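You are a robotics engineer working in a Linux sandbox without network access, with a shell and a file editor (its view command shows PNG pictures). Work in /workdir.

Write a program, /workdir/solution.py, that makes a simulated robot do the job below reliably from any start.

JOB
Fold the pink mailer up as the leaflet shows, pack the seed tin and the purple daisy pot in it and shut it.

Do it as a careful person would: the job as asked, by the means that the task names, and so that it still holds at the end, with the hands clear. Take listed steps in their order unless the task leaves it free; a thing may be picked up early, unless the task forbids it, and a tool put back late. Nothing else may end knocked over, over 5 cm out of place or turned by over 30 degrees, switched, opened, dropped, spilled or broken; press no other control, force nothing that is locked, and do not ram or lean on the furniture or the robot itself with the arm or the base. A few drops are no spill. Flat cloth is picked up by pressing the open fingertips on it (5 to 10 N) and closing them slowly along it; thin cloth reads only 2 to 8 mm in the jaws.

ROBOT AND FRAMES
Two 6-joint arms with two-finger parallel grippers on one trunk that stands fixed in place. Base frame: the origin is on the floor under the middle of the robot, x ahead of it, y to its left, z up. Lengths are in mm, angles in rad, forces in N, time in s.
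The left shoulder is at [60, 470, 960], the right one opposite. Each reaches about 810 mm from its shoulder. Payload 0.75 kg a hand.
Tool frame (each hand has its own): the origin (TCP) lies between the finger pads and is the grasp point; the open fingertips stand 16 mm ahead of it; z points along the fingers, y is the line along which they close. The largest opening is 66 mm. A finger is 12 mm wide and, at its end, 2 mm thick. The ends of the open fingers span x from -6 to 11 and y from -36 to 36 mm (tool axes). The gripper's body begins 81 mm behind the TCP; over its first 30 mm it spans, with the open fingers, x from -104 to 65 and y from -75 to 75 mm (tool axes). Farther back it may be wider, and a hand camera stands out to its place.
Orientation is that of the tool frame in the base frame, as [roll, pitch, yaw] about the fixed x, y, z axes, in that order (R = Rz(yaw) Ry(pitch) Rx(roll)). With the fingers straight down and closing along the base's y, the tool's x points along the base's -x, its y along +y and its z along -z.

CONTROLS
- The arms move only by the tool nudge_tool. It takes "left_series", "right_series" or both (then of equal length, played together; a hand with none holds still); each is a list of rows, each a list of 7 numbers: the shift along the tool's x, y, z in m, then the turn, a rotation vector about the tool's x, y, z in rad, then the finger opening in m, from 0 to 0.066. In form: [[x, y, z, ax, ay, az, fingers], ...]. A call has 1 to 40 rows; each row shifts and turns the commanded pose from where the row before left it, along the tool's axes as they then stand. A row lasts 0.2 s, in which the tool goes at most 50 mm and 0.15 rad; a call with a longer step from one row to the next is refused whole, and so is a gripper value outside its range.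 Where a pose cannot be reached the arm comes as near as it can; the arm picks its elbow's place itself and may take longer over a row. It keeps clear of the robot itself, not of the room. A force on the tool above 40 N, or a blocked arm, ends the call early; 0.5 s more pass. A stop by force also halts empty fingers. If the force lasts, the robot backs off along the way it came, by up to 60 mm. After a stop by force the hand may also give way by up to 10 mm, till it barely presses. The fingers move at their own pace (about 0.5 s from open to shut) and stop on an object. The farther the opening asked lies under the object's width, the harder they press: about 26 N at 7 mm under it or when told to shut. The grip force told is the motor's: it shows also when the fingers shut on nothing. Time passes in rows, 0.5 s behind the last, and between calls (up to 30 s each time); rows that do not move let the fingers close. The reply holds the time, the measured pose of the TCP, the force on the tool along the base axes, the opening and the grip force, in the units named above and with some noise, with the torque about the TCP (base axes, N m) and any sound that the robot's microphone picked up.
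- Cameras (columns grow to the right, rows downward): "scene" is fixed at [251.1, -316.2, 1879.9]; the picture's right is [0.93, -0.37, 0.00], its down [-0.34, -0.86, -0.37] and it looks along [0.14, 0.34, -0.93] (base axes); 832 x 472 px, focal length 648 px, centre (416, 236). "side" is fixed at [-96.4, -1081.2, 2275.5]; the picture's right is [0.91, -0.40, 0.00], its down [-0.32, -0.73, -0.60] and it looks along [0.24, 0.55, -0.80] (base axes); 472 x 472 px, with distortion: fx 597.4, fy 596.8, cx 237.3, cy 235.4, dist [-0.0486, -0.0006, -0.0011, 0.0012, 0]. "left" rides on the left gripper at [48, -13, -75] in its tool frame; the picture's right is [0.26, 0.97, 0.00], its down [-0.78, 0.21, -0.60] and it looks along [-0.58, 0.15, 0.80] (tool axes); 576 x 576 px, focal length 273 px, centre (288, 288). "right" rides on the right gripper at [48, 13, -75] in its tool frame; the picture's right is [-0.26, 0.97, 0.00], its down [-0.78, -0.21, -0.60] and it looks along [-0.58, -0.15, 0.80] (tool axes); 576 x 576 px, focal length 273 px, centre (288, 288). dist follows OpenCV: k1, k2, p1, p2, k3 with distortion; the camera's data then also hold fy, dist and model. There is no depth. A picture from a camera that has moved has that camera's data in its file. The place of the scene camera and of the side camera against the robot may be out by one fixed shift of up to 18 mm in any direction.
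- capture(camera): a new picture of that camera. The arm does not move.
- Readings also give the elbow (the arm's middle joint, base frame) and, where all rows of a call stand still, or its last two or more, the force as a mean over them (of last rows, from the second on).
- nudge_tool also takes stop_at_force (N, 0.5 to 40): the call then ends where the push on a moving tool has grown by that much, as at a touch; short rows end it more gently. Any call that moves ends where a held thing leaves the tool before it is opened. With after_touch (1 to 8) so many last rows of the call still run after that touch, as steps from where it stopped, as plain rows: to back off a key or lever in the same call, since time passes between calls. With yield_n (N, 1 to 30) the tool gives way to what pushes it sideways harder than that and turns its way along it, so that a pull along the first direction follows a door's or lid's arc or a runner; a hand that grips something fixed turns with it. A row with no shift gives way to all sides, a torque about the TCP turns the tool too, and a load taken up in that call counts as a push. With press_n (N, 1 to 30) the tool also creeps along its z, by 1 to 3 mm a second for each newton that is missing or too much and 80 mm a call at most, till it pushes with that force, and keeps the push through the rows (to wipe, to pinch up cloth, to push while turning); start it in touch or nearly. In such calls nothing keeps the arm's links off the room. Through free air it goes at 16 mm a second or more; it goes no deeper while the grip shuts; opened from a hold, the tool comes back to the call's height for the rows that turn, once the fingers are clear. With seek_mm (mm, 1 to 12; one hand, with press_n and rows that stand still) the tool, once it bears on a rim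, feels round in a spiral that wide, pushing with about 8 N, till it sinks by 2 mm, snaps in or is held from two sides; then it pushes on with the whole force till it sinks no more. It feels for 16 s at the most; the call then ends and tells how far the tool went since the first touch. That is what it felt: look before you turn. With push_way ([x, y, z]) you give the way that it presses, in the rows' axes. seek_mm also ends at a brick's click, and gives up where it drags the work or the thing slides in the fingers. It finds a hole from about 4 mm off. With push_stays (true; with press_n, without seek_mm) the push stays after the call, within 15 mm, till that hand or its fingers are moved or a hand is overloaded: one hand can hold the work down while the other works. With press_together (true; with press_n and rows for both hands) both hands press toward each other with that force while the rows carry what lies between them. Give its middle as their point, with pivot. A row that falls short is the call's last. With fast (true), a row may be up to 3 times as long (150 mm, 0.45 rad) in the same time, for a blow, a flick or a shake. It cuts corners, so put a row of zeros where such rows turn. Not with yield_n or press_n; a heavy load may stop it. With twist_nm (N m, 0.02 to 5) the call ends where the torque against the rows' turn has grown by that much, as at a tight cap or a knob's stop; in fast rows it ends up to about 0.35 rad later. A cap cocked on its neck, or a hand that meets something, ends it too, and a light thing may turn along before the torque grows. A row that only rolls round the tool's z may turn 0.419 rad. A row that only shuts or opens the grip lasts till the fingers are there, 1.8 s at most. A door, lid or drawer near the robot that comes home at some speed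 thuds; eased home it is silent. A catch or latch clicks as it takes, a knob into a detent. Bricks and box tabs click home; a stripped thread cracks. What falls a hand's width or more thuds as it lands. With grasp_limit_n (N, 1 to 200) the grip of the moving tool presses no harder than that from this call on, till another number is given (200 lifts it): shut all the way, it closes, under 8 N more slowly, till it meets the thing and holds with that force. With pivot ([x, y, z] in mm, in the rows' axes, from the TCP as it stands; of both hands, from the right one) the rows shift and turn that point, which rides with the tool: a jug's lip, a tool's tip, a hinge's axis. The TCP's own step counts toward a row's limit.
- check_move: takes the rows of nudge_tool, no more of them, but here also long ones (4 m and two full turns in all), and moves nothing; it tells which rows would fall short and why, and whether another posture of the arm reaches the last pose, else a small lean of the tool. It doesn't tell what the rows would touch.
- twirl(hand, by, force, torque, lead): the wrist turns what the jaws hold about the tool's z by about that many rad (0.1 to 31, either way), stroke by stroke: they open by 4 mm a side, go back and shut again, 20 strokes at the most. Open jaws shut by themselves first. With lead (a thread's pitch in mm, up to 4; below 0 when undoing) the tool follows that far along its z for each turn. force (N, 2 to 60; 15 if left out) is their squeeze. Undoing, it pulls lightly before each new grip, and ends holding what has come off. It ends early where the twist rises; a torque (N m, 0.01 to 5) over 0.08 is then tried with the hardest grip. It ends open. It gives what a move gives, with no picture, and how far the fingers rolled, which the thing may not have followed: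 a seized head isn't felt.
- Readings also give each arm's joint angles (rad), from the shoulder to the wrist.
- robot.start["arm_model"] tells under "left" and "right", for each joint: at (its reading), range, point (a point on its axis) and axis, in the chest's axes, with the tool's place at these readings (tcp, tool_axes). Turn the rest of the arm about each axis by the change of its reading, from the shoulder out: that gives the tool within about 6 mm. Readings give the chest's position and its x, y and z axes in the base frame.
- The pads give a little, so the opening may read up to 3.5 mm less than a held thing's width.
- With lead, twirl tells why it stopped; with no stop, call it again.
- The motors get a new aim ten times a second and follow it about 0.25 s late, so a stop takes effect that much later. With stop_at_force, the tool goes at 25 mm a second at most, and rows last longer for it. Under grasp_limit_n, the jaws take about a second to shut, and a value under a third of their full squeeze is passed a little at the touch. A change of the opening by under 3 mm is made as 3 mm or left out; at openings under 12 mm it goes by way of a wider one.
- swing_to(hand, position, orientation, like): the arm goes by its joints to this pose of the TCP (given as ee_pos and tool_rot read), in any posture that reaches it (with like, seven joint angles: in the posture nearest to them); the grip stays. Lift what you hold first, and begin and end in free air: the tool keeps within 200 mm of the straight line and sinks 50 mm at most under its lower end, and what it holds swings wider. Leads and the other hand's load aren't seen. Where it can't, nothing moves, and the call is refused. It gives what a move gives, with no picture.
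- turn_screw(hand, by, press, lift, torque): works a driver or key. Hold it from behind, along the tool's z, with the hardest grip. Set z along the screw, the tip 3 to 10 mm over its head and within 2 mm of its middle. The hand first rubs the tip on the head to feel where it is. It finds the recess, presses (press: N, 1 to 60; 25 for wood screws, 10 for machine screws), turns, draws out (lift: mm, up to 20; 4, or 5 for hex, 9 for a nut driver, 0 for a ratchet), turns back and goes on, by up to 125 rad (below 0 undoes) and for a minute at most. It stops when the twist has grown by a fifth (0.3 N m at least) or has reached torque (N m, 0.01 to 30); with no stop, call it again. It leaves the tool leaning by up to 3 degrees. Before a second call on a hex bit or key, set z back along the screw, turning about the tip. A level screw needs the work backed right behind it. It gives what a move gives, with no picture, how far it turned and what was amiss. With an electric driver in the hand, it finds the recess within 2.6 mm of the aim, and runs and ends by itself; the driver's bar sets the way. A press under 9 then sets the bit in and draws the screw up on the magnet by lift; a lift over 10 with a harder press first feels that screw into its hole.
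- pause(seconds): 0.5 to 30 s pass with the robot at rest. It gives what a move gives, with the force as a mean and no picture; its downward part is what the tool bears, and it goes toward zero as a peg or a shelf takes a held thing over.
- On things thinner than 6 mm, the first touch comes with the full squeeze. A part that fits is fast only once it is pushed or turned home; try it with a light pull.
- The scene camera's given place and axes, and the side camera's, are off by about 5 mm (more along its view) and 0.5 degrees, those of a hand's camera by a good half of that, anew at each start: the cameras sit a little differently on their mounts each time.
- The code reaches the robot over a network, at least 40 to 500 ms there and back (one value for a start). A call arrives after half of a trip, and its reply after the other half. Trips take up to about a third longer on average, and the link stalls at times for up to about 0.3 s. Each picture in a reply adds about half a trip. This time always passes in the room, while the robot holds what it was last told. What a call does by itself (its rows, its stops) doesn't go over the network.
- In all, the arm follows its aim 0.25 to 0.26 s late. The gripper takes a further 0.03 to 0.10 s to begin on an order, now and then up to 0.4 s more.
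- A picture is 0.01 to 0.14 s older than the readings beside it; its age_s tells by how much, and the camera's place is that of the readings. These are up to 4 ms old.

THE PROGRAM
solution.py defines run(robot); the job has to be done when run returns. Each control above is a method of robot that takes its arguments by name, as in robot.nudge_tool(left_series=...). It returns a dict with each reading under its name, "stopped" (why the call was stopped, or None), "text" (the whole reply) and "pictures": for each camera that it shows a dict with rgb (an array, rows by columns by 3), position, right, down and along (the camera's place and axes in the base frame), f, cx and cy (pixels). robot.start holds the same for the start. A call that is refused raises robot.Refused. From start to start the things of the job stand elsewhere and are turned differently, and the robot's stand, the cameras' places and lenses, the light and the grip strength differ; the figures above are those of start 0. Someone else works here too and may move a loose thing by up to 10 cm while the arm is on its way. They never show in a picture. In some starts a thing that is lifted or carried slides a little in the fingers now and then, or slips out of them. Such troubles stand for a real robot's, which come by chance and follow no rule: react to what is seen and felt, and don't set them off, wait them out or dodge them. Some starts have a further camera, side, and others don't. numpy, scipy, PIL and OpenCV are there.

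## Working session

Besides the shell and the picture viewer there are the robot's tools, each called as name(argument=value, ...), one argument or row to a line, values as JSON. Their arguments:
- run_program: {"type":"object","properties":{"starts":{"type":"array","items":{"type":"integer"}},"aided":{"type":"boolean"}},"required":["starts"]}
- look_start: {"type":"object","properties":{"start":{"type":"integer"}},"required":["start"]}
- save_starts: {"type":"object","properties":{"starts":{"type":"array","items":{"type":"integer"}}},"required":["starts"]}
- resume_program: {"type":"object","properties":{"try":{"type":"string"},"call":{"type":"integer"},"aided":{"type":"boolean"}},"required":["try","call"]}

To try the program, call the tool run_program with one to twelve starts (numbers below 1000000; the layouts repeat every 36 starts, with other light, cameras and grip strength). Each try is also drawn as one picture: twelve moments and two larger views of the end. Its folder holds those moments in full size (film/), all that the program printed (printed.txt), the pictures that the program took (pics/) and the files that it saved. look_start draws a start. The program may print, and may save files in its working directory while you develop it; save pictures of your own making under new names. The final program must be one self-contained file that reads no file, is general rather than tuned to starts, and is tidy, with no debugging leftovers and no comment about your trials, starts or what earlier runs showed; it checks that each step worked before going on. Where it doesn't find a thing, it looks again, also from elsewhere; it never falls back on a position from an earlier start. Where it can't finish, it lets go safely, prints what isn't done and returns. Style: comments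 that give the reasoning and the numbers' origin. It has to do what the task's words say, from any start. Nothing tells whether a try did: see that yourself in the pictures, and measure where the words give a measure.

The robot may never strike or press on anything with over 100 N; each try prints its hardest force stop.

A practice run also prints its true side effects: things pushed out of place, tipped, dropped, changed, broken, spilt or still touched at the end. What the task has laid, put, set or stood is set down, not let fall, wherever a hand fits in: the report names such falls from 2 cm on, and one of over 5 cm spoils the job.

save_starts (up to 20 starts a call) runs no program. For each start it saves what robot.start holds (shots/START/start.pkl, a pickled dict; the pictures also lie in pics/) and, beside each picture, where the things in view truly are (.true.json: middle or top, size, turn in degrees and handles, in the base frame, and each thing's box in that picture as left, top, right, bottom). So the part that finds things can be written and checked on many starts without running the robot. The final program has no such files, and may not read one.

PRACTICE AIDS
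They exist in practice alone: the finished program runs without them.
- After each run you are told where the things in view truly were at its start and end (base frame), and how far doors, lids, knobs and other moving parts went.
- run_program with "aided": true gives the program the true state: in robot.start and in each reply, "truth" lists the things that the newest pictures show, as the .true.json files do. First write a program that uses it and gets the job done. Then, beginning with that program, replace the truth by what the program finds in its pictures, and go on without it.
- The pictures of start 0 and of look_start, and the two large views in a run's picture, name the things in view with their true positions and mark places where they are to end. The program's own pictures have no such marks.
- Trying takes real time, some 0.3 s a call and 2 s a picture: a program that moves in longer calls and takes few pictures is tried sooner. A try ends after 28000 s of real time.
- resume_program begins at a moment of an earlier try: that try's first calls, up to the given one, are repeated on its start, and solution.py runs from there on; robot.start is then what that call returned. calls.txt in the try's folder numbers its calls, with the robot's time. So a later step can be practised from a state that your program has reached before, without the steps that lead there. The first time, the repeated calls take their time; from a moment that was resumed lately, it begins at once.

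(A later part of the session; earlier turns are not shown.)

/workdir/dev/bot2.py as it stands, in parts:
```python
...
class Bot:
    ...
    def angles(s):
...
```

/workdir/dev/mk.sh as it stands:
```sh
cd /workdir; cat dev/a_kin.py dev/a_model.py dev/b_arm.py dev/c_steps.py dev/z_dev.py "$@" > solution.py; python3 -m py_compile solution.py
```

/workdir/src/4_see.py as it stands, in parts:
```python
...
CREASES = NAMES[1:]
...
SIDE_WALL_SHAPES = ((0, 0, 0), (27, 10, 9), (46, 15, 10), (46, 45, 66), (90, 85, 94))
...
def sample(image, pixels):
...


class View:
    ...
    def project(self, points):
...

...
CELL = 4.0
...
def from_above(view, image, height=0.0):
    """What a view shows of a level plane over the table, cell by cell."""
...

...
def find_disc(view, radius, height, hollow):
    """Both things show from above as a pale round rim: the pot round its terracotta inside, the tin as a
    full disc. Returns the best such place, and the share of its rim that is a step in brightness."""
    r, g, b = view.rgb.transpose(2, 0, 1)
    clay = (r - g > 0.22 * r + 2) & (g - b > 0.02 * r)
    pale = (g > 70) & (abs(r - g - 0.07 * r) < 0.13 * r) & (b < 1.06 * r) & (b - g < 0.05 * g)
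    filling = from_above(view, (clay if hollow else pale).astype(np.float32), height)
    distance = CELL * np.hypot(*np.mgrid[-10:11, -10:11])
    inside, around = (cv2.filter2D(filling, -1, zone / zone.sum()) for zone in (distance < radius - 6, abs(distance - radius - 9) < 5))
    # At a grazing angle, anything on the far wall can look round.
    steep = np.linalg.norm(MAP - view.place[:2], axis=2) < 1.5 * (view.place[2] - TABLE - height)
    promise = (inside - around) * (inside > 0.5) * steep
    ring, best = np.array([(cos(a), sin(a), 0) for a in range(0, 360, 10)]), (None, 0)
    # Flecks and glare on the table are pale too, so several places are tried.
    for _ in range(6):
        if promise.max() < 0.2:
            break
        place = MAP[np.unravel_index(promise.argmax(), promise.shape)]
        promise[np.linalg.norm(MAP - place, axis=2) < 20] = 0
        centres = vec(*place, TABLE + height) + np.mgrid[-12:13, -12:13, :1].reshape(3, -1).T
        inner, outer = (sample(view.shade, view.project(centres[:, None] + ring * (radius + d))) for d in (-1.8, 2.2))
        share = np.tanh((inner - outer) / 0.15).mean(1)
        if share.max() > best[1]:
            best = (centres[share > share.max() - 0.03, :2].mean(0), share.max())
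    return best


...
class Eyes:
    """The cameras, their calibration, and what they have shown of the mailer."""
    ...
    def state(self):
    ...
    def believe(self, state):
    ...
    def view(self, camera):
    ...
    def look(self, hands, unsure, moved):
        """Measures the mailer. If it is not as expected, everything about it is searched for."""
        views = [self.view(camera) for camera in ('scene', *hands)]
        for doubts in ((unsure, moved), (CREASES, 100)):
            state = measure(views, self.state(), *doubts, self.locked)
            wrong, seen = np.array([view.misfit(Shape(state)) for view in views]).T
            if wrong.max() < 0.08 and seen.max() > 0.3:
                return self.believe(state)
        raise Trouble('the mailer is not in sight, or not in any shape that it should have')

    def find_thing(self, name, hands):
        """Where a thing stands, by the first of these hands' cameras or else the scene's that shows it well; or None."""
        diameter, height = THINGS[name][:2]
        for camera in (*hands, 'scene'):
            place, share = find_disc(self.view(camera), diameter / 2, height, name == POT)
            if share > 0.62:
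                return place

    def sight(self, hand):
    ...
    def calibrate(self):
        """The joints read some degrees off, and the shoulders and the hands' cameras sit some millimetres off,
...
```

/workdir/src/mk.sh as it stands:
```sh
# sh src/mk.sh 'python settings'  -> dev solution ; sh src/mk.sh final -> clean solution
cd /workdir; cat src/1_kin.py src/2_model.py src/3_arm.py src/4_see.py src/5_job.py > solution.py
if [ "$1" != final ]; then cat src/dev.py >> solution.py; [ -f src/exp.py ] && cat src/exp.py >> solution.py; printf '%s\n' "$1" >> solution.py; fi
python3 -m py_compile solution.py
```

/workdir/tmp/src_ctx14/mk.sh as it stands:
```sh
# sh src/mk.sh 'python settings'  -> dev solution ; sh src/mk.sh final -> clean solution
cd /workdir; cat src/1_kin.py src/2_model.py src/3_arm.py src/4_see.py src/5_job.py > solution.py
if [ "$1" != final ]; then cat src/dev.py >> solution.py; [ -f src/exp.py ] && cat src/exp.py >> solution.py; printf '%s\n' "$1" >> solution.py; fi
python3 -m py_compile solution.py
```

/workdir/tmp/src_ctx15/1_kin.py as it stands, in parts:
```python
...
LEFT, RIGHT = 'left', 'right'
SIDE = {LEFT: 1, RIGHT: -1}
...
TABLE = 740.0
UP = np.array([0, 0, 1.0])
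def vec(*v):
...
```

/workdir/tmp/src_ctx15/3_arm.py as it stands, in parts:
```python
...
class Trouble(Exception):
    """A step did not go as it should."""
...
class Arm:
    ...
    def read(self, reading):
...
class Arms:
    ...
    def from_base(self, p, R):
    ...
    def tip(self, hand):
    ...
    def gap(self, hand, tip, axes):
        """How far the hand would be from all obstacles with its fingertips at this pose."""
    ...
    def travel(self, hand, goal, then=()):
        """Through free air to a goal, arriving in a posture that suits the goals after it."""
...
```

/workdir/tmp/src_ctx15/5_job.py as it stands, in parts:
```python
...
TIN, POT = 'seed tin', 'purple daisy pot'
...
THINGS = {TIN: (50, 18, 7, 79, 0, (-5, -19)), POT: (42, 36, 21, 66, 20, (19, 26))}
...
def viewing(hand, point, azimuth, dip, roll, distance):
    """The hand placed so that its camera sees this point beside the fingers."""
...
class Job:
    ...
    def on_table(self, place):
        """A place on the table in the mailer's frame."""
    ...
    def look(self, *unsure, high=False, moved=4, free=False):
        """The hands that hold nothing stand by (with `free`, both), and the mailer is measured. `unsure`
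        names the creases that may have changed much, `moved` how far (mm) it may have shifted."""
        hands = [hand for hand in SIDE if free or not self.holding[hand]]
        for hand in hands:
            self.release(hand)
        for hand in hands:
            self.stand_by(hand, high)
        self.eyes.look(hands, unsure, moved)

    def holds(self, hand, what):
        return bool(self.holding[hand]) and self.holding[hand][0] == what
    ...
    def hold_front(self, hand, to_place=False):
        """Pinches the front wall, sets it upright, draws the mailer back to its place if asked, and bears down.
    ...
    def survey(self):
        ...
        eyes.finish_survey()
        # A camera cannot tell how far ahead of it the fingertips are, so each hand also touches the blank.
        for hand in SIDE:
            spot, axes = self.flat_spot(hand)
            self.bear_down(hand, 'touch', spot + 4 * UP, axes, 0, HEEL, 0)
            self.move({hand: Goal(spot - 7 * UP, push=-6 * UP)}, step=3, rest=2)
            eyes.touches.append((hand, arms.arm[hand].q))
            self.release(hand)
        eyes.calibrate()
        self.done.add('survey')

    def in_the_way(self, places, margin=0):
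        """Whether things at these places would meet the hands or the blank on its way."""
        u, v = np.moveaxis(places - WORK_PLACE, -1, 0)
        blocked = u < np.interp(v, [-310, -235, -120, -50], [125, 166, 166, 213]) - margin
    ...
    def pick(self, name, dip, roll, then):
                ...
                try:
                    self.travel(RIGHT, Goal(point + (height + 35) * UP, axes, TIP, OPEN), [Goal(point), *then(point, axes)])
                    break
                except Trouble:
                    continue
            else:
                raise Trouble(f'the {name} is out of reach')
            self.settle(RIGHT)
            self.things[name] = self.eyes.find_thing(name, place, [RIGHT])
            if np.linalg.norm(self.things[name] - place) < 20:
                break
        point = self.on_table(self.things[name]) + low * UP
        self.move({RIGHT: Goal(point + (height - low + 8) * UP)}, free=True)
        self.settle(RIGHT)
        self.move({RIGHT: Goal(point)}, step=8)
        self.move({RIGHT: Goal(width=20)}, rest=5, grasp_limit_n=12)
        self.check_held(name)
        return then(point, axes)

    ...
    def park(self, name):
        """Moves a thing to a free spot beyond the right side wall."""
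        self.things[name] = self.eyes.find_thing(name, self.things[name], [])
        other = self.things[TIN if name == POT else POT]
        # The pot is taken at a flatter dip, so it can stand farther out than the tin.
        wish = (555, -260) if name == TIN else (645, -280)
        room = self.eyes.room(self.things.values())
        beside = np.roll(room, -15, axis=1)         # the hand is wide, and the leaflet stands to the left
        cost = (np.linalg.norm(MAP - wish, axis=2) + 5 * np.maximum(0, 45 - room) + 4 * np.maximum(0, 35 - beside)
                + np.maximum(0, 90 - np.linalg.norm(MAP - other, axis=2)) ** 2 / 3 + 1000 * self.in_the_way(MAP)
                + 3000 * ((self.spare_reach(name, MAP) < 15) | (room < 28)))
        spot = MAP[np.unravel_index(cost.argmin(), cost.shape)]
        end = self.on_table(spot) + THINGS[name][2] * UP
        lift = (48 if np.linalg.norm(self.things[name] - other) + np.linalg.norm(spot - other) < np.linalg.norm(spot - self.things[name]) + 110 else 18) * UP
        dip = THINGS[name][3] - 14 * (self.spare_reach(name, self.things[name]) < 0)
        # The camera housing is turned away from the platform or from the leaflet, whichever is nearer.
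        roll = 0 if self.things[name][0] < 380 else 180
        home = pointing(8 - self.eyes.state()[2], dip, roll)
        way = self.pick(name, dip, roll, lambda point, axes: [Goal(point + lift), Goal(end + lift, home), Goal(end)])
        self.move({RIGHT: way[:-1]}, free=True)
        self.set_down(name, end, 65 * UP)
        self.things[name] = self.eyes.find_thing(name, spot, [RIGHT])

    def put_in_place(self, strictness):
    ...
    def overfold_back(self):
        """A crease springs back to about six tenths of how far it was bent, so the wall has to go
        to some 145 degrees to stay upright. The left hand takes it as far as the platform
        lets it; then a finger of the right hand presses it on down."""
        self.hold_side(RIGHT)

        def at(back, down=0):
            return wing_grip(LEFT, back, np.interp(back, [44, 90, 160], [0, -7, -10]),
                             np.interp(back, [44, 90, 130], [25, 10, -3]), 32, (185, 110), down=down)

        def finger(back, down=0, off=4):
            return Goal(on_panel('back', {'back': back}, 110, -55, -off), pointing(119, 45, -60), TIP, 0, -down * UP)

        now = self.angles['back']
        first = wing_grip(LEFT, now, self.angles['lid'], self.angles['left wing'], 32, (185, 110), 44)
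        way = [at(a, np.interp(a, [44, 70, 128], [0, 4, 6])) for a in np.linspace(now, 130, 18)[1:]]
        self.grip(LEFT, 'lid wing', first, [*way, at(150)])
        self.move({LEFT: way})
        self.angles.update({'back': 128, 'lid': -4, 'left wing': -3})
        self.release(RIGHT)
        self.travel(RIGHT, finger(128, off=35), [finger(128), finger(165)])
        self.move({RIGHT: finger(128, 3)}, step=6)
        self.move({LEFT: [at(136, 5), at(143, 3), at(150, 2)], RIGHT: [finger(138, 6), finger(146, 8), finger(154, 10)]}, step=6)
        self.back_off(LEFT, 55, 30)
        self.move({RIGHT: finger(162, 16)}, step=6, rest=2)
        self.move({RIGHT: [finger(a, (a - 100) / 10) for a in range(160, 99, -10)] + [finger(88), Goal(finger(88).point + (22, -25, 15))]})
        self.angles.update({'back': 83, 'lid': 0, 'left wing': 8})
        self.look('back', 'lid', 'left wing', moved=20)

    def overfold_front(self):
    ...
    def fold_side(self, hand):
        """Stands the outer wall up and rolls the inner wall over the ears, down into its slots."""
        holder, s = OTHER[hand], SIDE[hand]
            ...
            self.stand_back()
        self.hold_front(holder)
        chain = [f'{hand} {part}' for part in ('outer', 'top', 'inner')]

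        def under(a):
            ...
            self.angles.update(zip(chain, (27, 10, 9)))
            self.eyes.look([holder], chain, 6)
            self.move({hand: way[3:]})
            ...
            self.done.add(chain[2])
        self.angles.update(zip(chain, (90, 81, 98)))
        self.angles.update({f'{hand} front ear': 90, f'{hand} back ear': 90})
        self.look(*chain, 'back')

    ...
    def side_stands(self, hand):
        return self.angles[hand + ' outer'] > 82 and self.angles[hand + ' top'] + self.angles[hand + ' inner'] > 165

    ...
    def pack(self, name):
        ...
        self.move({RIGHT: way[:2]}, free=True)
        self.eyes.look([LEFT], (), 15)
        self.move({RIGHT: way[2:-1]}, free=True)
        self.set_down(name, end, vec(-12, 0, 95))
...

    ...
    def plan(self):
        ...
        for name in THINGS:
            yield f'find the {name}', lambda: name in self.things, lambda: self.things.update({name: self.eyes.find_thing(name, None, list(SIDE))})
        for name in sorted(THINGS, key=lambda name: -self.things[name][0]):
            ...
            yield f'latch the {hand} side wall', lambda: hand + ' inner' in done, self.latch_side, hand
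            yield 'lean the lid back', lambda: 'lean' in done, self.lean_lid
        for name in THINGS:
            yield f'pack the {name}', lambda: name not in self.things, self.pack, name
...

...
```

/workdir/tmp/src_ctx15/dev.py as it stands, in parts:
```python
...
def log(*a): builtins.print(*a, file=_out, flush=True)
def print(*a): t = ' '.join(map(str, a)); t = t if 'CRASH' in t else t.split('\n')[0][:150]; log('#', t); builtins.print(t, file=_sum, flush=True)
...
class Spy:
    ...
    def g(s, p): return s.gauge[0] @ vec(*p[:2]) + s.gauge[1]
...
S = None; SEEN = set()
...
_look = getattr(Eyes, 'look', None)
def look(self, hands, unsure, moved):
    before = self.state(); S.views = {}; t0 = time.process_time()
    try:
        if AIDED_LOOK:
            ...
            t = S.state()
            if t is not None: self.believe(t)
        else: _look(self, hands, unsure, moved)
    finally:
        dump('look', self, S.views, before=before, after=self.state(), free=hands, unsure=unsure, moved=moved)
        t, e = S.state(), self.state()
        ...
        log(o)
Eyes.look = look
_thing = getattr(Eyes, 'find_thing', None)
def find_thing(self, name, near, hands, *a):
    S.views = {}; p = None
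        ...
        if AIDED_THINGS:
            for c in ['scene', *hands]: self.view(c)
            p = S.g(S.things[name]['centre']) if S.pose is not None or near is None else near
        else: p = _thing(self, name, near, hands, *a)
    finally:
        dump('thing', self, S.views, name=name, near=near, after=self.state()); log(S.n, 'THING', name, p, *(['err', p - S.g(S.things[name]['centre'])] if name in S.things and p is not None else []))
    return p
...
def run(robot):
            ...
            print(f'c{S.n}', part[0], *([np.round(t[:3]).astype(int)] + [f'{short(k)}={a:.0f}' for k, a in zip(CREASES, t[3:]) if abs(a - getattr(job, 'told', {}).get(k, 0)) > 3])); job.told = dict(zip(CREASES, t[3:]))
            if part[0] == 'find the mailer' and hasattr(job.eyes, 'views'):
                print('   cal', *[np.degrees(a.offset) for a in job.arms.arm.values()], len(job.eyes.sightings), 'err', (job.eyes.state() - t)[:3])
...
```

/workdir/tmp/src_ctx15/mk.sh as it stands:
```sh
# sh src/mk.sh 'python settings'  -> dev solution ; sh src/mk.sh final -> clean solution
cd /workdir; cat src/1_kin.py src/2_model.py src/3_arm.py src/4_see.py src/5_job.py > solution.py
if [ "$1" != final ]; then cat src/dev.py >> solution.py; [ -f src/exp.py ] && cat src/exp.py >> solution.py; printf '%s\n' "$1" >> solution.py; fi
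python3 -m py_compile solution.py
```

```bash
cd /workdir; python3 - <<'E'
def sub(f,*pairs):
    s=open(f).read()
    for a,b in zip(pairs[::2],pairs[1::2]):
        assert s.count(a)==1,(s.count(a),a)
        s=s.replace(a,b)
    open(f,'w').write(s)
open('tmp/ed.py','w').write('''def sub(f,*pairs):
    f='/workdir/src/'+f; s=open(f).read()
    for a,b in zip(pairs[::2],pairs[1::2]):
        assert s.count(a)==1,(s.count(a),a)
        s=s.replace(a,b)
    open(f,'w').write(s)
''')
exec(open('tmp/ed.py').read())
sub('4_see.py',
'''    filling = from_above(view, (clay if hollow else pale).astype(np.float32), height)
    distance = CELL * np.hypot(*np.mgrid[-10:11, -10:11])
    inside, around = (cv2.filter2D(filling, -1, zone / zone.sum()) for zone in (distance < radius - 6, abs(distance - radius - 9) < 5))
''','''    filling, distance = (clay if hollow else pale).astype(np.float32), CELL * np.hypot(*np.mgrid[-10:11, -10:11])
    inside, around = (cv2.filter2D(from_above(view, filling, height), -1, zone / zone.sum())
                      for zone in (distance < radius - 6, abs(distance - radius - 9) < 5))
''',
'''        share = np.tanh((inner - outer) / 0.15).mean(1)
''','''        filled = sample(filling, view.project(centres[:, None] + ring * 0.55 * radius)).mean(1) > 0.6
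        share = np.tanh((inner - outer) / 0.15).mean(1) * filled
''',
'''        """Measures the mailer. If it is not as expected, everything about it is searched for."""''',
'''        """Measures the mailer. If it is not as expected, everything about it is searched for. Returns whether it was found."""''',
'''                return self.believe(state)
        raise Trouble('the mailer is not in sight, or not in any shape that it should have')
''','''                self.believe(state)
                return True
        return False
''',
'''    def find_thing(self, name, hands):
        """Where a thing stands, by the first of these hands' cameras or else the scene's that shows it well; or None."""
        diameter, height = THINGS[name][:2]
        for camera in (*hands, 'scene'):
            place, share = find_disc(self.view(camera), diameter / 2, height, name == POT)
            if share > 0.62:
                return place
''','''    def find_thing(self, name):
        """Where a thing stands, if the right hand's camera or the scene's shows it well. Other pale things reach
        a share of 0.75. In the box, where there is nothing else, the rim stands out less."""
        diameter, height = THINGS[name][:2]
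        for camera in (RIGHT, 'scene'):
            place, share = find_disc(self.view(camera), diameter / 2, height, name == POT)
            if share > 0.8 or share > 0.6 and self.in_box(place):
                return place

    def in_box(self, place):
        return (abs(self.arms.from_base(vec(*place, TABLE), np.eye(3))[0][:2]) < (45, 65)).all()
''')
sub('5_job.py',
'''        self.eyes.look(hands, unsure, moved)

''','''        if not self.eyes.look(hands, unsure, moved):
            raise Trouble('the mailer is not in sight, or not in any shape that it should have')

    def locate(self, name):
        """Finds a thing. While no camera shows it, the right hand looks down from one place after another."""
        for spot in (None, self.things.get(name, (470, -170)), (560, -240), (380, -220), (540, -40), self.arms.origin[:2], (330, -80), (480, 160)):
            for dip, roll, distance in ((66, 0, 300), (58, 0, 380), (66, -90, 380)) if spot is not None else ():
                goal = viewing(RIGHT, self.on_table(spot), 50 - self.eyes.state()[2], dip, roll, distance)
                try:
                    if self.arms.gap(RIGHT, goal.point, goal.axes) > 25:
                        self.travel(RIGHT, goal)
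                        break
                except Trouble:
                    continue
            place = self.eyes.find_thing(name)
            if place is not None:
                self.things[name] = place
                return
        raise Trouble(f'the {name} is not in sight')

''',
'''        eyes.calibrate()
        self.done.add('survey')
''','''        eyes.calibrate()
        before = eyes.state()
        self.look()
        if np.linalg.norm((eyes.state() - before)[:3]) < 15:
            self.done.add('survey')
''',
'''            self.things[name] = self.eyes.find_thing(name, place, [RIGHT])
            if np.linalg.norm(self.things[name] - place) < 20:
                break
''','''            self.locate(name)
            if np.linalg.norm(arms.tip(RIGHT) - self.on_table(self.things[name]) - (height + low + 35) * UP) < 20:
                break
        else:
            raise Trouble(f'the {name} does not stay where it was seen')
''',
'''        self.things[name] = self.eyes.find_thing(name, self.things[name], [])
        other =''','''        self.locate(name)
        other =''',
'''        self.things[name] = self.eyes.find_thing(name, spot, [RIGHT])
''','''        self.things[name] = spot
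        self.locate(name)
''',
'''        self.angles.update({'back': 83, 'lid': 0, 'left wing': 8})
        self.look('back', 'lid', 'left wing', moved=20)
''','''        self.angles.update({'back': 83, 'lid': 0, 'left wing': 8, 'left back ear': -12, 'right back ear': -12})
        self.look('back', 'lid', 'left wing', 'left back ear', 'right back ear', moved=20)
''',
'''        self.hold_front(holder)
        chain =''','''        self.eyes.locked.update(name for name in CREASES if name.endswith('ear'))
        self.hold_front(holder)
        chain =''',
"self.eyes.look([holder], chain, 6)","self.eyes.look([], chain, 6)",
'''        self.angles.update(zip(chain, (90, 81, 98)))
''','''        self.angles.update(zip(chain, SIDE_WALL_SHAPES[-1]))
''',
"return self.angles[hand + ' outer'] > 82 and self.angles[hand + ' top'] + self.angles[hand + ' inner'] > 165","return self.angles[hand + ' outer'] > 82",
'''        self.things[name] = self.eyes.find_thing(name, self.things[name], [])
        end, axes =''','''        self.locate(name)
        if self.eyes.in_box(self.things[name]):
            del self.things[name]
            return
        end, axes =''',
'''        self.eyes.look([LEFT], (), 15)
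''','''        self.eyes.look([LEFT], (), 15)
''',
"lambda: self.things.update({name: self.eyes.find_thing(name, None, list(SIDE))})","self.locate, name",
'''            yield 'lean the lid back', lambda: 'lean' in done, self.lean_lid
''','''            self.eyes.locked.update(f'{hand} {part}' for part in ('outer', 'top', 'inner'))
            yield 'lean the lid back', lambda: 'lean' in done, self.lean_lid
        self.eyes.locked.update(('front', 'back'))
        angles.update(front=90, back=90)
''')
sub('dev.py',
'''            if t is not None: self.believe(t)
        else: _look(self, hands, unsure, moved)
''','''            if t is not None: self.believe(t)
            ok = True
        else: ok = _look(self, hands, unsure, moved)
''',
'''        log(o)
Eyes.look''','''        log(o, '' if ok else 'FAILED')
        if not ok or (t is not None and (abs(e - t) > np.r_[4, 4, 2, [99 if k in S.stale else 15 for k in CREASES]]).any()): print('   L', re.sub(r'LOOK.*\\|', '', o), '' if ok else 'FAILED')
    return ok
Eyes.look''',
"S.views = {}; t0 = time.process_time()\n","S.views = {}; t0 = time.process_time(); ok = False\n",
"def find_thing(self, name, near, hands, *a):","def find_thing(self, name):",
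'''            for c in ['scene', *hands]: self.view(c)
            p = S.g(S.things[name]['centre']) if S.pose is not None or near is None else near
        else: p = _thing(self, name, near, hands, *a)
''','''            for c in ['scene', RIGHT]: self.view(c)
            p = S.g(S.things[name]['centre']) if S.pose is not None or name not in S.job.things else S.job.things[name]
        else: p = _thing(self, name)
''',"name=name, near=near,","name=name,","hasattr(job.eyes, 'views')","S.pose is not None",
"if not ok or (t is not None and (","if not ok or (t is not None and 'survey' in S.job.done and (")
E
sh src/mk.sh ''; python3 src/fake.py 7 | tail -3; export OMP_NUM_THREADS=1; (python3 vis/tt.py '072_*' '070_*' > tmp/t1.txt & python3 vis/tt.py '071_*' > tmp/t2.txt; wait); cat tmp/t1.txt tmp/t2.txt | grep -v "^(" | awk '$1!="FALSE" || $(NF-6)>.72 || $7>.72' | cut -c1-150 | tail -20; cat vis/t.py
```

```text
7 dry 393 1043 ['ALL DONE'] [ 556. -260.] [ 637. -179.] 115
FALSE 072_* 9 left seed tin 0.66 [469. 470.] [320.0, -174.0, 749.0]
FALSE 072_* 81 scene purple daisy pot 0.96 [ 656. -191.] [647.0, -202.0, 758.0]
FALSE 072_* 9 left seed tin 0.73 [530.5 529.5] [412.0, -144.0, 749.0]
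FALSE 072_* 11 left seed tin 0.99 [ 292.4 -269.7] [280.0, -279.0, 749.0]
FALSE 072_* 11 left purple daisy pot 0.90 [ 320.5 -184.5] [309.0, -193.0, 758.0]
FALSE 072_* 44 scene seed tin 0.62 [377.3 256.1] [280.0, -279.0, 749.0]
MISS 070_* 512 pack the seed tin 0.64 183
FALSE 070_* 21 right seed tin 0.67 [622.7 127.8] [313.0, -127.0, 749.0]
0.032223768533557046
FALSE 071_* 26 right seed tin 0.83 [ 397.5 -203.5] [578.0, -105.0, 749.0]
MISS 071_* 66 move the purple daisy pot aside 0.00 99
FALSE 071_* 9 left seed tin 0.62 [467.1 468.5] [320.0, -174.0, 749.0]
FALSE 071_* 13 left seed tin 0.66 [617.  181.5] [274.0, -280.0, 749.0]
FALSE 071_* 60 scene seed tin 0.64 [ 256.8 -460. ] [274.0, -280.0, 749.0]
FALSE 071_* 477 scene seed tin 0.65 [ 260.9 -462. ] [555.0, -258.0, 749.0]
MISSBOX 071_* 499 seed tin 0.65 7
MISSBOX 071_* 528 seed tin 0.65 8
MISSBOX 071_* 528 purple daisy pot 0.00 99
0.032657339134715024
exec(open('/workdir/vis/lib.py').read())
import json
def locked_for(d):
    t=dict(zip(CREASES,d['truth'][3:])); b=dict(zip(CREASES,d['before'][3:])); L=set()
    for h in SIDE:
        if t[h+' outer']>85 and h+' outer' not in d['unsure'] or (len(d['unsure'])>8 and t[h+' outer']>85): L|={f'{h} {k}' for k in('outer','top','inner','front ear','back ear')}
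    return L
for run in sys.argv[1:]:
    E=[];out=[]
    for f in sorted(glob.glob(f'/workdir/runs/{run}/look*.pkl')):
        d=load(f)
        if d['kind']!='look': continue
        free=[] if (d['moved']==6 and len(d['free'])==1) else d['free']
        V=[mkview(d,c) for c in ['scene',*free]]; t0=time.process_time(); st=measure(V,d['before'],d['unsure'],d['moved'],locked_for(d)); w=np.array([v.misfit(Shape(st)) for v in V])
        E.append((st-d['truth'])[:3]); out.append((d,st,w,time.process_time()-t0))
    E=np.array(E); m=np.median(E,0); print('==',run,len(E),'median',m,'spread',1.48*np.median(abs(E-m),0),'time %.1f max %.1f'%(np.mean([o[3] for o in out]),max(o[3] for o in out)),'wrong %.3f'%np.median([o[2][:,0].max() for o in out]))
    for (d,st,w,t),e in zip(out,E-m):
        bad=[f'{short(k)} {a:.0f}/{b:.0f}'+'?'*(k in d['stale']) for k,a,b in zip(CREASES,st[3:],d['truth'][3:]) if abs(a-b)>(4 if k.split()[-1] not in('top','inner') else 16)]
        if bad or abs(e*(1,1,2)).max()>2.2 or w[:,0].max()>.05: print(d['n'],d['what'][-14:],','.join(map(short,d['unsure']))[:12],e,*bad,'w',np.round(w[:,0]*100).astype(int))
    pickle.dump({o[0]['n']:o[1] for o in out},open(f'/workdir/tmp/est_{run}.pkl','wb'))
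```

```bash
cd /workdir; sh src/mk.sh 'AIDED_LOOK=False; AIDED_THINGS=False'
```

```text
(no output)
```

run_program(
  starts=[100,101,102,103,104,105],
  aided=true,
)

```text
start 100: the program ran to its end; ended at 1298 s after 650 calls; force stops 0; side effects: none; picture: runs/073_start100/film.png
truly, at the start (base frame, mm): pink mailer middle [283.0, -14.0, 741.0], turned -79.0 degrees; seed tin middle [502.0, -223.0, 749.0], turned 93.0 degrees; pink mailer inside top [287.0, -13.0, 743.0], turned -79.0 degrees; purple daisy pot middle [577.0, -155.0, 758.0], turned 176.0 degrees; pink mailer right inner wall middle [318.0, -198.0, 741.0], turned to 0.0 degrees (shut 90.0, open 0.0); pink mailer right wall top middle [311.0, -163.0, 741.0], turned to 0.0 degrees (shut 90.0, open 0.0); pink mailer left outer wall middle [262.0, 100.0, 741.0], turned to -0.0 degrees (shut 90.0, open 0.0); pink mailer left back ear middle [348.0, 104.0, 741.0], turned to 0.0 degrees (shut 90.0, open 0.0); pink mailer left wall top middle [255.0, 135.0, 741.0], turned to 0.0 degrees (shut 90.0, open 0.0); pink mailer right outer wall middle [305.0, -128.0, 741.0], turned to -0.0 degrees (shut 90.0, open 0.0); pink mailer left front ear middle [181.0, 72.0, 741.0], turned to -0.0 degrees (shut 90.0, open 0.0); pink mailer back wall middle [369.0, 2.0, 741.0], turned to -0.0 degrees (shut 90.0, open 0.0); pink mailer left inner wall middle [249.0, 170.0, 741.0], turned to 0.0 degrees (shut 90.0, open 0.0); pink mailer front wall middle [199.0, -30.0, 741.0], turned to 0.0 degrees (shut 90.0, open 0.0); pink mailer right front ear middle [219.0, -132.0, 741.0], turned to -0.0 degrees (shut 90.0, open 0.0); pink mailer right back ear middle [386.0, -100.0, 741.0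], turned to 0.0 degrees (shut 90.0, open 0.0)
truly, at the end (base frame, mm): pink mailer middle [386.0, 15.0, 741.0], turned -91.0 degrees; seed tin middle [382.0, -5.0, 752.0], turned 100.0 degrees; pink mailer inside top [390.0, 14.0, 743.0], turned -91.0 degrees; purple daisy pot middle [407.0, 42.0, 761.0], turned -176.0 degrees; pink mailer right wall top middle [384.0, -66.0, 806.0], turned to 92.9 degrees (shut 90.0, open 0.0); pink mailer left wall top middle [388.0, 95.0, 806.0], turned to 92.9 degrees (shut 90.0, open 0.0); pink mailer right outer wall middle [384.0, -69.0, 774.0], turned to 89.6 degrees (shut 90.0, open 0.0); pink mailer right lid wing middle [386.0, -56.0, 780.0], turned to 92.5 degrees (shut 90.0, open 0.0); pink mailer right back ear middle [414.0, -66.0, 772.0], turned to 89.5 degrees (shut 90.0, open 0.0); pink mailer right inner wall middle [384.0, -62.0, 774.0], turned to 86.4 degrees (shut 90.0, open 0.0); pink mailer left outer wall middle [388.0, 98.0, 774.0], turned to 89.6 degrees (shut 90.0, open 0.0); pink mailer right front ear middle [354.0, -65.0, 773.0], turned to 89.5 degrees (shut 90.0, open 0.0); pink mailer left lid wing middle [389.0, 86.0, 780.0], turned to 92.1 degrees (shut 90.0, open 0.0); pink mailer left back ear middle [418.0, 94.0, 772.0], turned to 89.5 degrees (shut 90.0, open 0.0); pink mailer left inner wall middle [388.0, 91.0, 774.0], turned to 86.4 degrees (shut 90.0, open 0.0); pink mailer left front ear middle [358.0, 95.0, 773.0], turned to 89.6 degrees (shut 90.0, open 0.0)
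truly, parts that move: pink mailer right inner wall turns from 90 (shut) to 0 (open) degrees: 0 at the start, 0 to 109.1 on the way, 86.4 at the end; pink mailer right wall top turns from 90 (shut) to 0 (open) degrees: 0 at the start, 0 to 99.2 on the way, 92.9 at the end; pink mailer left outer wall turns from 90 (shut) to 0 (open) degrees: -0 at the start, -0 to 90.5 on the way, 89.6 at the end; pink mailer left back ear turns from 90 (shut) to 0 (open) degrees: 0 at the start, -18.8 to 172 on the way, 89.5 at the end; pink mailer left wall top turns from 90 (shut) to 0 (open) degrees: 0 at the start, 0 to 98.4 on the way, 92.9 at the end; pink mailer right outer wall turns from 90 (shut) to 0 (open) degrees: -0 at the start, -0.8 to 90.4 on the way, 89.6 at the end; pink mailer left front ear turns from 90 (shut) to 0 (open) degrees: -0 at the start, -14.5 to 172 on the way, 89.6 at the end; pink mailer back wall turns from 90 (shut) to 0 (open) degrees: -0 at the start, -0 to 150.6 on the way, 90.2 at the end

start 101: the program ran to its end; ended at 1212 s after 635 calls; force stops 0; side effects: none; picture: runs/073_start101/film.png
truly, at the start (base frame, mm): pink mailer middle [345.0, 100.0, 741.0], turned -112.0 degrees; seed tin middle [284.0, -217.0, 749.0], turned -140.0 degrees; pink mailer inside top [348.0, 98.0, 743.0], turned -112.0 degrees; purple daisy pot middle [400.0, -142.0, 758.0], turned 119.0 degrees; pink mailer front wall middle [265.0, 131.0, 741.0], turned to 0.0 degrees (shut 90.0, open 0.0); pink mailer left front ear middle [304.0, 227.0, 741.0], turned to -0.0 degrees (shut 90.0, open 0.0); pink mailer left outer wall middle [387.0, 208.0, 741.0], turned to -0.0 degrees (shut 90.0, open 0.0); pink mailer back wall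 middle [425.0, 68.0, 741.0], turned to -0.0 degrees (shut 90.0, open 0.0); pink mailer left wall top middle [401.0, 241.0, 741.0], turned to 0.0 degrees (shut 90.0, open 0.0); pink mailer left back ear middle [462.0, 165.0, 741.0], turned to 0.0 degrees (shut 90.0, open 0.0); pink mailer right front ear middle [227.0, 34.0, 741.0], turned to -0.0 degrees (shut 90.0, open 0.0); pink mailer right outer wall middle [302.0, -8.0, 741.0], turned to -0.0 degrees (shut 90.0, open 0.0); pink mailer left inner wall middle [414.0, 274.0, 741.0], turned to 0.0 degrees (shut 90.0, open 0.0); pink mailer right back ear middle [386.0, -28.0, 741.0], turned to 0.0 degrees (shut 90.0, open 0.0); pink mailer right wall top middle [289.0, -42.0, 741.0], turned to 0.0 degrees (shut 90.0, open 0.0); pink mailer lid middle [504.0, 37.0, 741.0], turned to -0.0 degrees (shut 90.0, open 0.0)
truly, at the end (base frame, mm): pink mailer middle [390.0, 21.0, 741.0], turned -91.0 degrees; seed tin middle [387.0, 3.0, 752.0], turned -151.0 degrees; pink mailer inside top [394.0, 21.0, 743.0], turned -91.0 degrees; purple daisy pot middle [412.0, 45.0, 761.0], turned 122.0 degrees; pink mailer right wall top middle [388.0, -59.0, 806.0], turned to 92.9 degrees (shut 90.0, open 0.0); pink mailer left wall top middle [392.0, 101.0, 806.0], turned to 90.4 degrees (shut 90.0, open 0.0); pink mailer right outer wall middle [387.0, -62.0, 774.0], turned to 89.6 degrees (shut 90.0, open 0.0); pink mailer left outer wall middle [392.0, 105.0, 774.0], turned to 89.6 degrees (shut 90.0, open 0.0); pink mailer right back ear middle [417.0, -60.0, 772.0], turned to 90.0 degrees (shut 90.0, open 0.0); pink mailer right lid wing middle [389.0, -50.0, 780.0], turned to 91.7 degrees (shut 90.0, open 0.0); pink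 mailer right inner wall middle [388.0, -55.0, 774.0], turned to 86.5 degrees (shut 90.0, open 0.0); pink mailer left lid wing middle [393.0, 92.0, 780.0], turned to 92.5 degrees (shut 90.0, open 0.0); pink mailer left inner wall middle [392.0, 97.0, 774.0], turned to 88.9 degrees (shut 90.0, open 0.0); pink mailer left back ear middle [421.0, 100.0, 772.0], turned to 90.0 degrees (shut 90.0, open 0.0); pink mailer left front ear middle [361.0, 102.0, 773.0], turned to 89.7 degrees (shut 90.0, open 0.0); pink mailer right front ear middle [357.0, -58.0, 773.0], turned to 89.6 degrees (shut 90.0, open 0.0)
truly, parts that move: pink mailer front wall turns from 90 (shut) to 0 (open) degrees: 0 at the start, 0 to 141.4 on the way, 89.3 at the end; pink mailer left front ear turns from 90 (shut) to 0 (open) degrees: -0 at the start, -7.5 to 172 on the way, 89.7 at the end; pink mailer left outer wall turns from 90 (shut) to 0 (open) degrees: -0 at the start, -0 to 90.5 on the way, 89.6 at the end; pink mailer back wall turns from 90 (shut) to 0 (open) degrees: -0 at the start, -0 to 147.9 on the way, 90.3 at the end; pink mailer left wall top turns from 90 (shut) to 0 (open) degrees: 0 at the start, 0 to 91.5 on the way, 90.4 at the end; pink mailer left back ear turns from 90 (shut) to 0 (open) degrees: 0 at the start, -15.3 to 172 on the way, 90 at the end; pink mailer right front ear turns from 90 (shut) to 0 (open) degrees: -0 at the start, -8.1 to 172 on the way, 89.6 at the end; pink mailer right outer wall turns from 90 (shut) to 0 (open) degrees: -0 at the start, -0.5 to 90.5 on the way, 89.6 at the end

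start 102: the program ran to its end; ended at 1153 s after 650 calls; force stops 0; side effects: none; picture: runs/073_start102/film.png
truly, at the start (base frame, mm): pink mailer middle [304.0, 130.0, 741.0], turned -89.0 degrees; seed tin middle [327.0, -202.0, 749.0], turned -103.0 degrees; pink mailer inside top [308.0, 130.0, 743.0], turned -89.0 degrees; purple daisy pot middle [461.0, -104.0, 758.0], turned 80.0 degrees; pink mailer right inner wall middle [306.0, -57.0, 741.0], turned to 0.0 degrees (shut 90.0, open 0.0); pink mailer right wall top middle [306.0, -22.0, 741.0], turned to 0.0 degrees (shut 90.0, open 0.0); pink mailer left back ear middle [387.0, 235.0, 741.0], turned to 0.0 degrees (shut 90.0, open 0.0); pink mailer right outer wall middle [305.0, 14.0, 741.0], turned to -0.0 degrees (shut 90.0, open 0.0); pink mailer left outer wall middle [302.0, 246.0, 741.0], turned to -0.0 degrees (shut 90.0, open 0.0); pink mailer back wall middle [390.0, 132.0, 741.0], turned to -0.0 degrees (shut 90.0, open 0.0); pink mailer left wall top middle [302.0, 282.0, 741.0], turned to 0.0 degrees (shut 90.0, open 0.0); pink mailer left lid wing middle [474.0, 229.0, 741.0], turned to 0.0 degrees (shut 90.0, open 0.0); pink mailer right back ear middle [390.0, 28.0, 741.0], turned to 0.0 degrees (shut 90.0, open 0.0); pink mailer left inner wall middle [301.0, 317.0, 741.0], turned to 0.0 degrees (shut 90.0, open 0.0); pink mailer lid middle [475.0, 133.0, 741.0], turned to -0.0 degrees (shut 90.0, open 0.0); pink mailer right front ear middle [220.0, 25.0, 741.0], turned to -0.0 degrees (shut 90.0, open 0.0)
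truly, at the end (base frame, mm): pink mailer middle [392.0, 19.0, 741.0], turned -89.0 degrees; seed tin middle [387.0, -2.0, 752.0], turned -114.0 degrees; pink mailer inside top [396.0, 19.0, 743.0], turned -89.0 degrees; purple daisy pot middle [411.0, 43.0, 761.0], turned 89.0 degrees; pink mailer right wall top middle [393.0, -61.0, 806.0], turned to 93.0 degrees (shut 90.0, open 0.0); pink mailer left wall top middle [391.0, 99.0, 806.0], turned to 92.9 degrees (shut 90.0, open 0.0); pink mailer right outer wall middle [393.0, -65.0, 774.0], turned to 89.6 degrees (shut 90.0, open 0.0); pink mailer right lid wing middle [395.0, -52.0, 780.0], turned to 91.4 degrees (shut 90.0, open 0.0); pink mailer right back ear middle [423.0, -61.0, 772.0], turned to 89.5 degrees (shut 90.0, open 0.0); pink mailer left outer wall middle [391.0, 102.0, 774.0], turned to 89.6 degrees (shut 90.0, open 0.0); pink mailer right inner wall middle [393.0, -57.0, 774.0], turned to 86.4 degrees (shut 90.0, open 0.0); pink mailer left back ear middle [421.0, 99.0, 772.0], turned to 89.5 degrees (shut 90.0, open 0.0); pink mailer right front ear middle [363.0, -61.0, 773.0], turned to 89.9 degrees (shut 90.0, open 0.0); pink mailer left lid wing middle [393.0, 90.0, 780.0], turned to 92.6 degrees (shut 90.0, open 0.0); pink mailer left inner wall middle [391.0, 95.0, 774.0], turned to 86.5 degrees (shut 90.0, open 0.0); pink mailer left front ear middle [361.0, 98.0, 773.0], turned to 89.9 degrees (shut 90.0, open 0.0)
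truly, parts that move: pink mailer right inner wall turns from 90 (shut) to 0 (open) degrees: 0 at the start, 0 to 109.3 on the way, 86.4 at the end; pink mailer right wall top turns from 90 (shut) to 0 (open) degrees: 0 at the start, 0 to 98.9 on the way, 93 at the end; pink mailer left back ear turns from 90 (shut) to 0 (open) degrees: 0 at the start, -16.5 to 172 on the way, 89.5 at the end; pink mailer right outer wall turns from 90 (shut) to 0 (open) degrees: -0 at the start, -0.1 to 90.5 on the way, 89.6 at the end; pink mailer left outer wall turns from 90 (shut) to 0 (open) degrees: -0 at the start, -0 to 90.7 on the way, 89.6 at the end; pink mailer back wall turns from 90 (shut) to 0 (open) degrees: -0 at the start, -0 to 149.3 on the way, 90 at the end; pink mailer left wall top turns from 90 (shut) to 0 (open) degrees: 0 at the start, 0 to 94 on the way, 92.9 at the end; pink mailer left lid wing turns from 90 (shut) to 0 (open) degrees: 0 at the start, -2.9 to 172 on the way, 92.6 at the end

start 103: the program ran to its end; ended at 1145 s after 623 calls; force stops 0; side effects: none; picture: runs/073_start103/film.png
truly, at the start (base frame, mm): pink mailer middle [300.0, 106.0, 741.0], turned -92.0 degrees; seed tin middle [276.0, -232.0, 749.0], turned 161.0 degrees; pink mailer inside top [304.0, 106.0, 743.0], turned -92.0 degrees; purple daisy pot middle [466.0, -96.0, 758.0], turned -61.0 degrees; pink mailer left back ear middle [389.0, 206.0, 741.0], turned to 0.0 degrees (shut 90.0, open 0.0); pink mailer back wall middle [387.0, 103.0, 741.0], turned to -0.0 degrees (shut 90.0, open 0.0); pink mailer left outer wall middle [305.0, 222.0, 741.0], turned to -0.0 degrees (shut 90.0, open 0.0); pink mailer left lid wing middle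 [475.0, 195.0, 741.0], turned to 0.0 degrees (shut 90.0, open 0.0); pink mailer lid middle [472.0, 100.0, 741.0], turned to -0.0 degrees (shut 90.0, open 0.0); pink mailer left wall top middle [306.0, 258.0, 741.0], turned to 0.0 degrees (shut 90.0, open 0.0); pink mailer left inner wall middle [307.0, 293.0, 741.0], turned to 0.0 degrees (shut 90.0, open 0.0); pink mailer right inner wall middle [293.0, -81.0, 741.0], turned to 0.0 degrees (shut 90.0, open 0.0); pink mailer right wall top middle [295.0, -46.0, 741.0], turned to 0.0 degrees (shut 90.0, open 0.0); pink mailer right back ear middle [381.0, -1.0, 741.0], turned to 0.0 degrees (shut 90.0, open 0.0); pink mailer left front ear middle [219.0, 213.0, 741.0], turned to -0.0 degrees (shut 90.0, open 0.0); pink mailer front wall middle [214.0, 109.0, 741.0], turned to 0.0 degrees (shut 90.0, open 0.0)
truly, at the end (base frame, mm): pink mailer middle [394.0, 21.0, 741.0], turned -92.0 degrees; seed tin middle [390.0, 5.0, 752.0], turned 145.0 degrees; pink mailer inside top [398.0, 21.0, 743.0], turned -92.0 degrees; purple daisy pot middle [415.0, 47.0, 761.0], turned -56.0 degrees; pink mailer right wall top middle [392.0, -59.0, 806.0], turned to 92.9 degrees (shut 90.0, open 0.0); pink mailer left wall top middle [397.0, 101.0, 806.0], turned to 91.7 degrees (shut 90.0, open 0.0); pink mailer right outer wall middle [392.0, -62.0, 774.0], turned to 89.6 degrees (shut 90.0, open 0.0); pink mailer right back ear middle [421.0, -60.0, 772.0], turned to 89.6 degrees (shut 90.0, open 0.0); pink mailer right lid wing middle [393.0, -50.0, 780.0], turned to 91.8 degrees (shut 90.0, open 0.0); pink mailer right inner wall middle [392.0, -55.0, 774.0], turned to 86.5 degrees (shut 90.0, open 0.0); pink mailer left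 outer wall middle [397.0, 105.0, 774.0], turned to 89.6 degrees (shut 90.0, open 0.0); pink mailer left lid wing middle [398.0, 92.0, 780.0], turned to 93.2 degrees (shut 90.0, open 0.0); pink mailer right front ear middle [361.0, -58.0, 773.0], turned to 89.9 degrees (shut 90.0, open 0.0); pink mailer left inner wall middle [396.0, 98.0, 774.0], turned to 87.6 degrees (shut 90.0, open 0.0); pink mailer left back ear middle [426.0, 100.0, 772.0], turned to 90.1 degrees (shut 90.0, open 0.0); pink mailer left front ear middle [366.0, 102.0, 773.0], turned to 90.0 degrees (shut 90.0, open 0.0)
truly, parts that move: pink mailer left back ear turns from 90 (shut) to 0 (open) degrees: 0 at the start, -17.3 to 172 on the way, 90.1 at the end; pink mailer back wall turns from 90 (shut) to 0 (open) degrees: -0 at the start, -0 to 149.7 on the way, 90 at the end; pink mailer left outer wall turns from 90 (shut) to 0 (open) degrees: -0 at the start, -0.5 to 90.8 on the way, 89.6 at the end; pink mailer left lid wing turns from 90 (shut) to 0 (open) degrees: 0 at the start, -3.7 to 172 on the way, 93.2 at the end; pink mailer lid turns from 90 (shut) to 0 (open) degrees: -0 at the start, -9.1 to 91.4 on the way, 91.4 at the end; pink mailer left wall top turns from 90 (shut) to 0 (open) degrees: 0 at the start, 0 to 92.8 on the way, 91.7 at the end; pink mailer left inner wall turns from 90 (shut) to 0 (open) degrees: 0 at the start, 0 to 110 on the way, 87.6 at the end; pink mailer right inner wall turns from 90 (shut) to 0 (open) degrees: 0 at the start, 0 to 109.1 on the way, 86.5 at the end

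start 104: the program ran to its end; ended at 840 s after 470 calls; force stops 0; side effects: none; picture: runs/073_start104/film.png
truly, at the start (base frame, mm): pink mailer middle [311.0, 166.0, 741.0], turned -85.0 degrees; seed tin middle [603.0, -82.0, 749.0], turned -54.0 degrees; pink mailer inside top [315.0, 167.0, 743.0], turned -85.0 degrees; purple daisy pot middle [406.0, -136.0, 758.0], turned -143.0 degrees; pink mailer back wall middle [398.0, 174.0, 741.0], turned to -0.0 degrees (shut 90.0, open 0.0); pink mailer left back ear middle [387.0, 277.0, 741.0], turned to 0.0 degrees (shut 90.0, open 0.0); pink mailer left outer wall middle [301.0, 282.0, 741.0], turned to -0.0 degrees (shut 90.0, open 0.0); pink mailer left wall top middle [298.0, 318.0, 741.0], turned to 0.0 degrees (shut 90.0, open 0.0); pink mailer lid middle [482.0, 181.0, 741.0], turned to -0.0 degrees (shut 90.0, open 0.0); pink mailer left lid wing middle [474.0, 277.0, 741.0], turned to 0.0 degrees (shut 90.0, open 0.0); pink mailer front wall middle [225.0, 159.0, 741.0], turned to 0.0 degrees (shut 90.0, open 0.0); pink mailer left front ear middle [218.0, 262.0, 741.0], turned to -0.0 degrees (shut 90.0, open 0.0); pink mailer right back ear middle [405.0, 70.0, 741.0], turned to 0.0 degrees (shut 90.0, open 0.0); pink mailer left inner wall middle [295.0, 353.0, 741.0], turned to 0.0 degrees (shut 90.0, open 0.0); pink mailer right outer wall middle [321.0, 51.0, 741.0], turned to -0.0 degrees (shut 90.0, open 0.0); pink mailer right lid wing middle [490.0, 85.0, 741.0], turned to 0.0 degrees (shut 90.0, open 0.0)
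truly, at the end (base frame, mm): pink mailer middle [416.0, 156.0, 795.0], turned -110.0 degrees; seed tin middle [398.0, 11.0, 749.0], turned -80.0 degrees; pink mailer inside top [418.0, 155.0, 791.0], turned -110.0 degrees; purple daisy pot middle [649.0, -161.0, 758.0], turned -145.0 degrees; pink mailer front wall middle [443.0, 146.0, 851.0], turned to 90.0 degrees (shut 90.0, open 0.0); pink mailer left front ear middle [471.0, 221.0, 827.0], turned to 89.5 degrees (shut 90.0, open 0.0); pink mailer left outer wall middle [476.0, 222.0, 798.0], turned to 89.7 degrees (shut 90.0, open 0.0); pink mailer left inner wall middle [475.0, 215.0, 798.0], turned to 99.6 degrees (shut 90.0, open 0.0); pink mailer left wall top middle [506.0, 208.0, 800.0], turned to 79.6 degrees (shut 90.0, open 0.0); pink mailer left back ear middle [475.0, 219.0, 767.0], turned to 89.5 degrees (shut 90.0, open 0.0); pink mailer right front ear middle [415.0, 71.0, 827.0], turned to 90.0 degrees (shut 90.0, open 0.0); pink mailer right inner wall middle [421.0, 72.0, 798.0], turned to 98.7 degrees (shut 90.0, open 0.0); pink mailer right outer wall middle [417.0, 66.0, 798.0], turned to 89.7 degrees (shut 90.0, open 0.0); pink mailer back wall middle [450.0, 143.0, 744.0], turned to 89.9 degrees (shut 90.0, open 0.0); pink mailer right wall top middle [449.0, 58.0, 800.0], turned to 80.6 degrees (shut 90.0, open 0.0); pink mailer right back ear middle [419.0, 69.0, 767.0], turned to 89.7 degrees (shut 90.0, open 0.0)
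truly, parts that move: pink mailer back wall turns from 90 (shut) to 0 (open) degrees: -0 at the start, -0 to 149.6 on the way, 89.9 at the end; pink mailer left back ear turns from 90 (shut) to 0 (open) degrees: 0 at the start, -18.4 to 172 on the way, 89.5 at the end; pink mailer left outer wall turns from 90 (shut) to 0 (open) degrees: -0 at the start, -0.5 to 90.8 on the way, 89.7 at the end; pink mailer left wall top turns from 90 (shut) to 0 (open) degrees: 0 at the start, 0 to 88.8 on the way, 79.6 at the end; pink mailer lid turns from 90 (shut) to 0 (open) degrees: -0 at the start, -9.7 to 2 on the way, -5.8 at the end; pink mailer left lid wing turns from 90 (shut) to 0 (open) degrees: 0 at the start, -4 to 37.3 on the way, 0.2 at the end; pink mailer front wall turns from 90 (shut) to 0 (open) degrees: 0 at the start, 0 to 143 on the way, 90 at the end; pink mailer left front ear turns from 90 (shut) to 0 (open) degrees: -0 at the start, -10.4 to 172 on the way, 89.5 at the end

start 105: the program ran to its end; ended at 1159 s after 649 calls; force stops 0; side effects: none; picture: runs/073_start105/film.png
truly, at the start (base frame, mm): pink mailer middle [398.0, 203.0, 741.0], turned -88.0 degrees; seed tin middle [549.0, -132.0, 749.0], turned 6.0 degrees; pink mailer inside top [402.0, 203.0, 743.0], turned -88.0 degrees; purple daisy pot middle [509.0, -26.0, 758.0], turned 112.0 degrees; pink mailer left outer wall middle [395.0, 319.0, 741.0], turned to -0.0 degrees (shut 90.0, open 0.0); pink mailer left wall top middle [394.0, 355.0, 741.0], turned to 0.0 degrees (shut 90.0, open 0.0); pink mailer left back ear middle [480.0, 309.0, 741.0], turned to 0.0 degrees (shut 90.0, open 0.0); pink mailer left inner wall middle [393.0, 390.0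, 741.0], turned to 0.0 degrees (shut 90.0, open 0.0); pink mailer left front ear middle [310.0, 305.0, 741.0], turned to -0.0 degrees (shut 90.0, open 0.0); pink mailer back wall middle [485.0, 206.0, 741.0], turned to -0.0 degrees (shut 90.0, open 0.0); pink mailer front wall middle [312.0, 201.0, 741.0], turned to 0.0 degrees (shut 90.0, open 0.0); pink mailer left lid wing middle [567.0, 304.0, 741.0], turned to 0.0 degrees (shut 90.0, open 0.0); pink mailer lid middle [570.0, 208.0, 741.0], turned to -0.0 degrees (shut 90.0, open 0.0); pink mailer right inner wall middle [403.0, 16.0, 741.0], turned to 0.0 degrees (shut 90.0, open 0.0); pink mailer right wall top middle [402.0, 51.0, 741.0], turned to 0.0 degrees (shut 90.0, open 0.0); pink mailer right front ear middle [316.0, 97.0, 741.0], turned to -0.0 degrees (shut 90.0, open 0.0)
truly, at the end (base frame, mm): pink mailer middle [386.0, 15.0, 741.0], turned -90.0 degrees; seed tin middle [380.0, -1.0, 752.0], turned -7.0 degrees; pink mailer inside top [390.0, 15.0, 743.0], turned -90.0 degrees; purple daisy pot middle [403.0, 44.0, 761.0], turned 121.0 degrees; pink mailer right wall top middle [386.0, -65.0, 806.0], turned to 93.0 degrees (shut 90.0, open 0.0); pink mailer left wall top middle [387.0, 95.0, 806.0], turned to 93.3 degrees (shut 90.0, open 0.0); pink mailer right outer wall middle [386.0, -69.0, 774.0], turned to 89.6 degrees (shut 90.0, open 0.0); pink mailer left outer wall middle [387.0, 98.0, 774.0], turned to 89.6 degrees (shut 90.0, open 0.0); pink mailer right lid wing middle [387.0, -56.0, 780.0], turned to 92.2 degrees (shut 90.0, open 0.0); pink mailer right back ear middle [415.0, -65.0, 772.0], turned to 89.9 degrees (shut 90.0, open 0.0); pink mailer right inner wall middle [386.0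, -62.0, 774.0], turned to 86.3 degrees (shut 90.0, open 0.0); pink mailer left lid wing middle [388.0, 86.0, 780.0], turned to 91.9 degrees (shut 90.0, open 0.0); pink mailer left back ear middle [416.0, 95.0, 772.0], turned to 90.0 degrees (shut 90.0, open 0.0); pink mailer left inner wall middle [387.0, 91.0, 774.0], turned to 86.1 degrees (shut 90.0, open 0.0); pink mailer right front ear middle [355.0, -65.0, 773.0], turned to 89.5 degrees (shut 90.0, open 0.0); pink mailer left front ear middle [356.0, 95.0, 773.0], turned to 90.0 degrees (shut 90.0, open 0.0)
truly, parts that move: pink mailer left outer wall turns from 90 (shut) to 0 (open) degrees: -0 at the start, -0.4 to 90.7 on the way, 89.6 at the end; pink mailer left wall top turns from 90 (shut) to 0 (open) degrees: 0 at the start, 0 to 94.5 on the way, 93.3 at the end; pink mailer left back ear turns from 90 (shut) to 0 (open) degrees: 0 at the start, -15.4 to 172 on the way, 90 at the end; pink mailer left inner wall turns from 90 (shut) to 0 (open) degrees: 0 at the start, 0 to 109.9 on the way, 86.1 at the end; pink mailer left front ear turns from 90 (shut) to 0 (open) degrees: -0 at the start, -11 to 172 on the way, 90 at the end; pink mailer back wall turns from 90 (shut) to 0 (open) degrees: -0 at the start, -0 to 147.9 on the way, 90.1 at the end; pink mailer front wall turns from 90 (shut) to 0 (open) degrees: 0 at the start, 0 to 143.2 on the way, 89.3 at the end; pink mailer left lid wing turns from 90 (shut) to 0 (open) degrees: 0 at the start, -5.2 to 172 on the way, 91.9 at the end
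```

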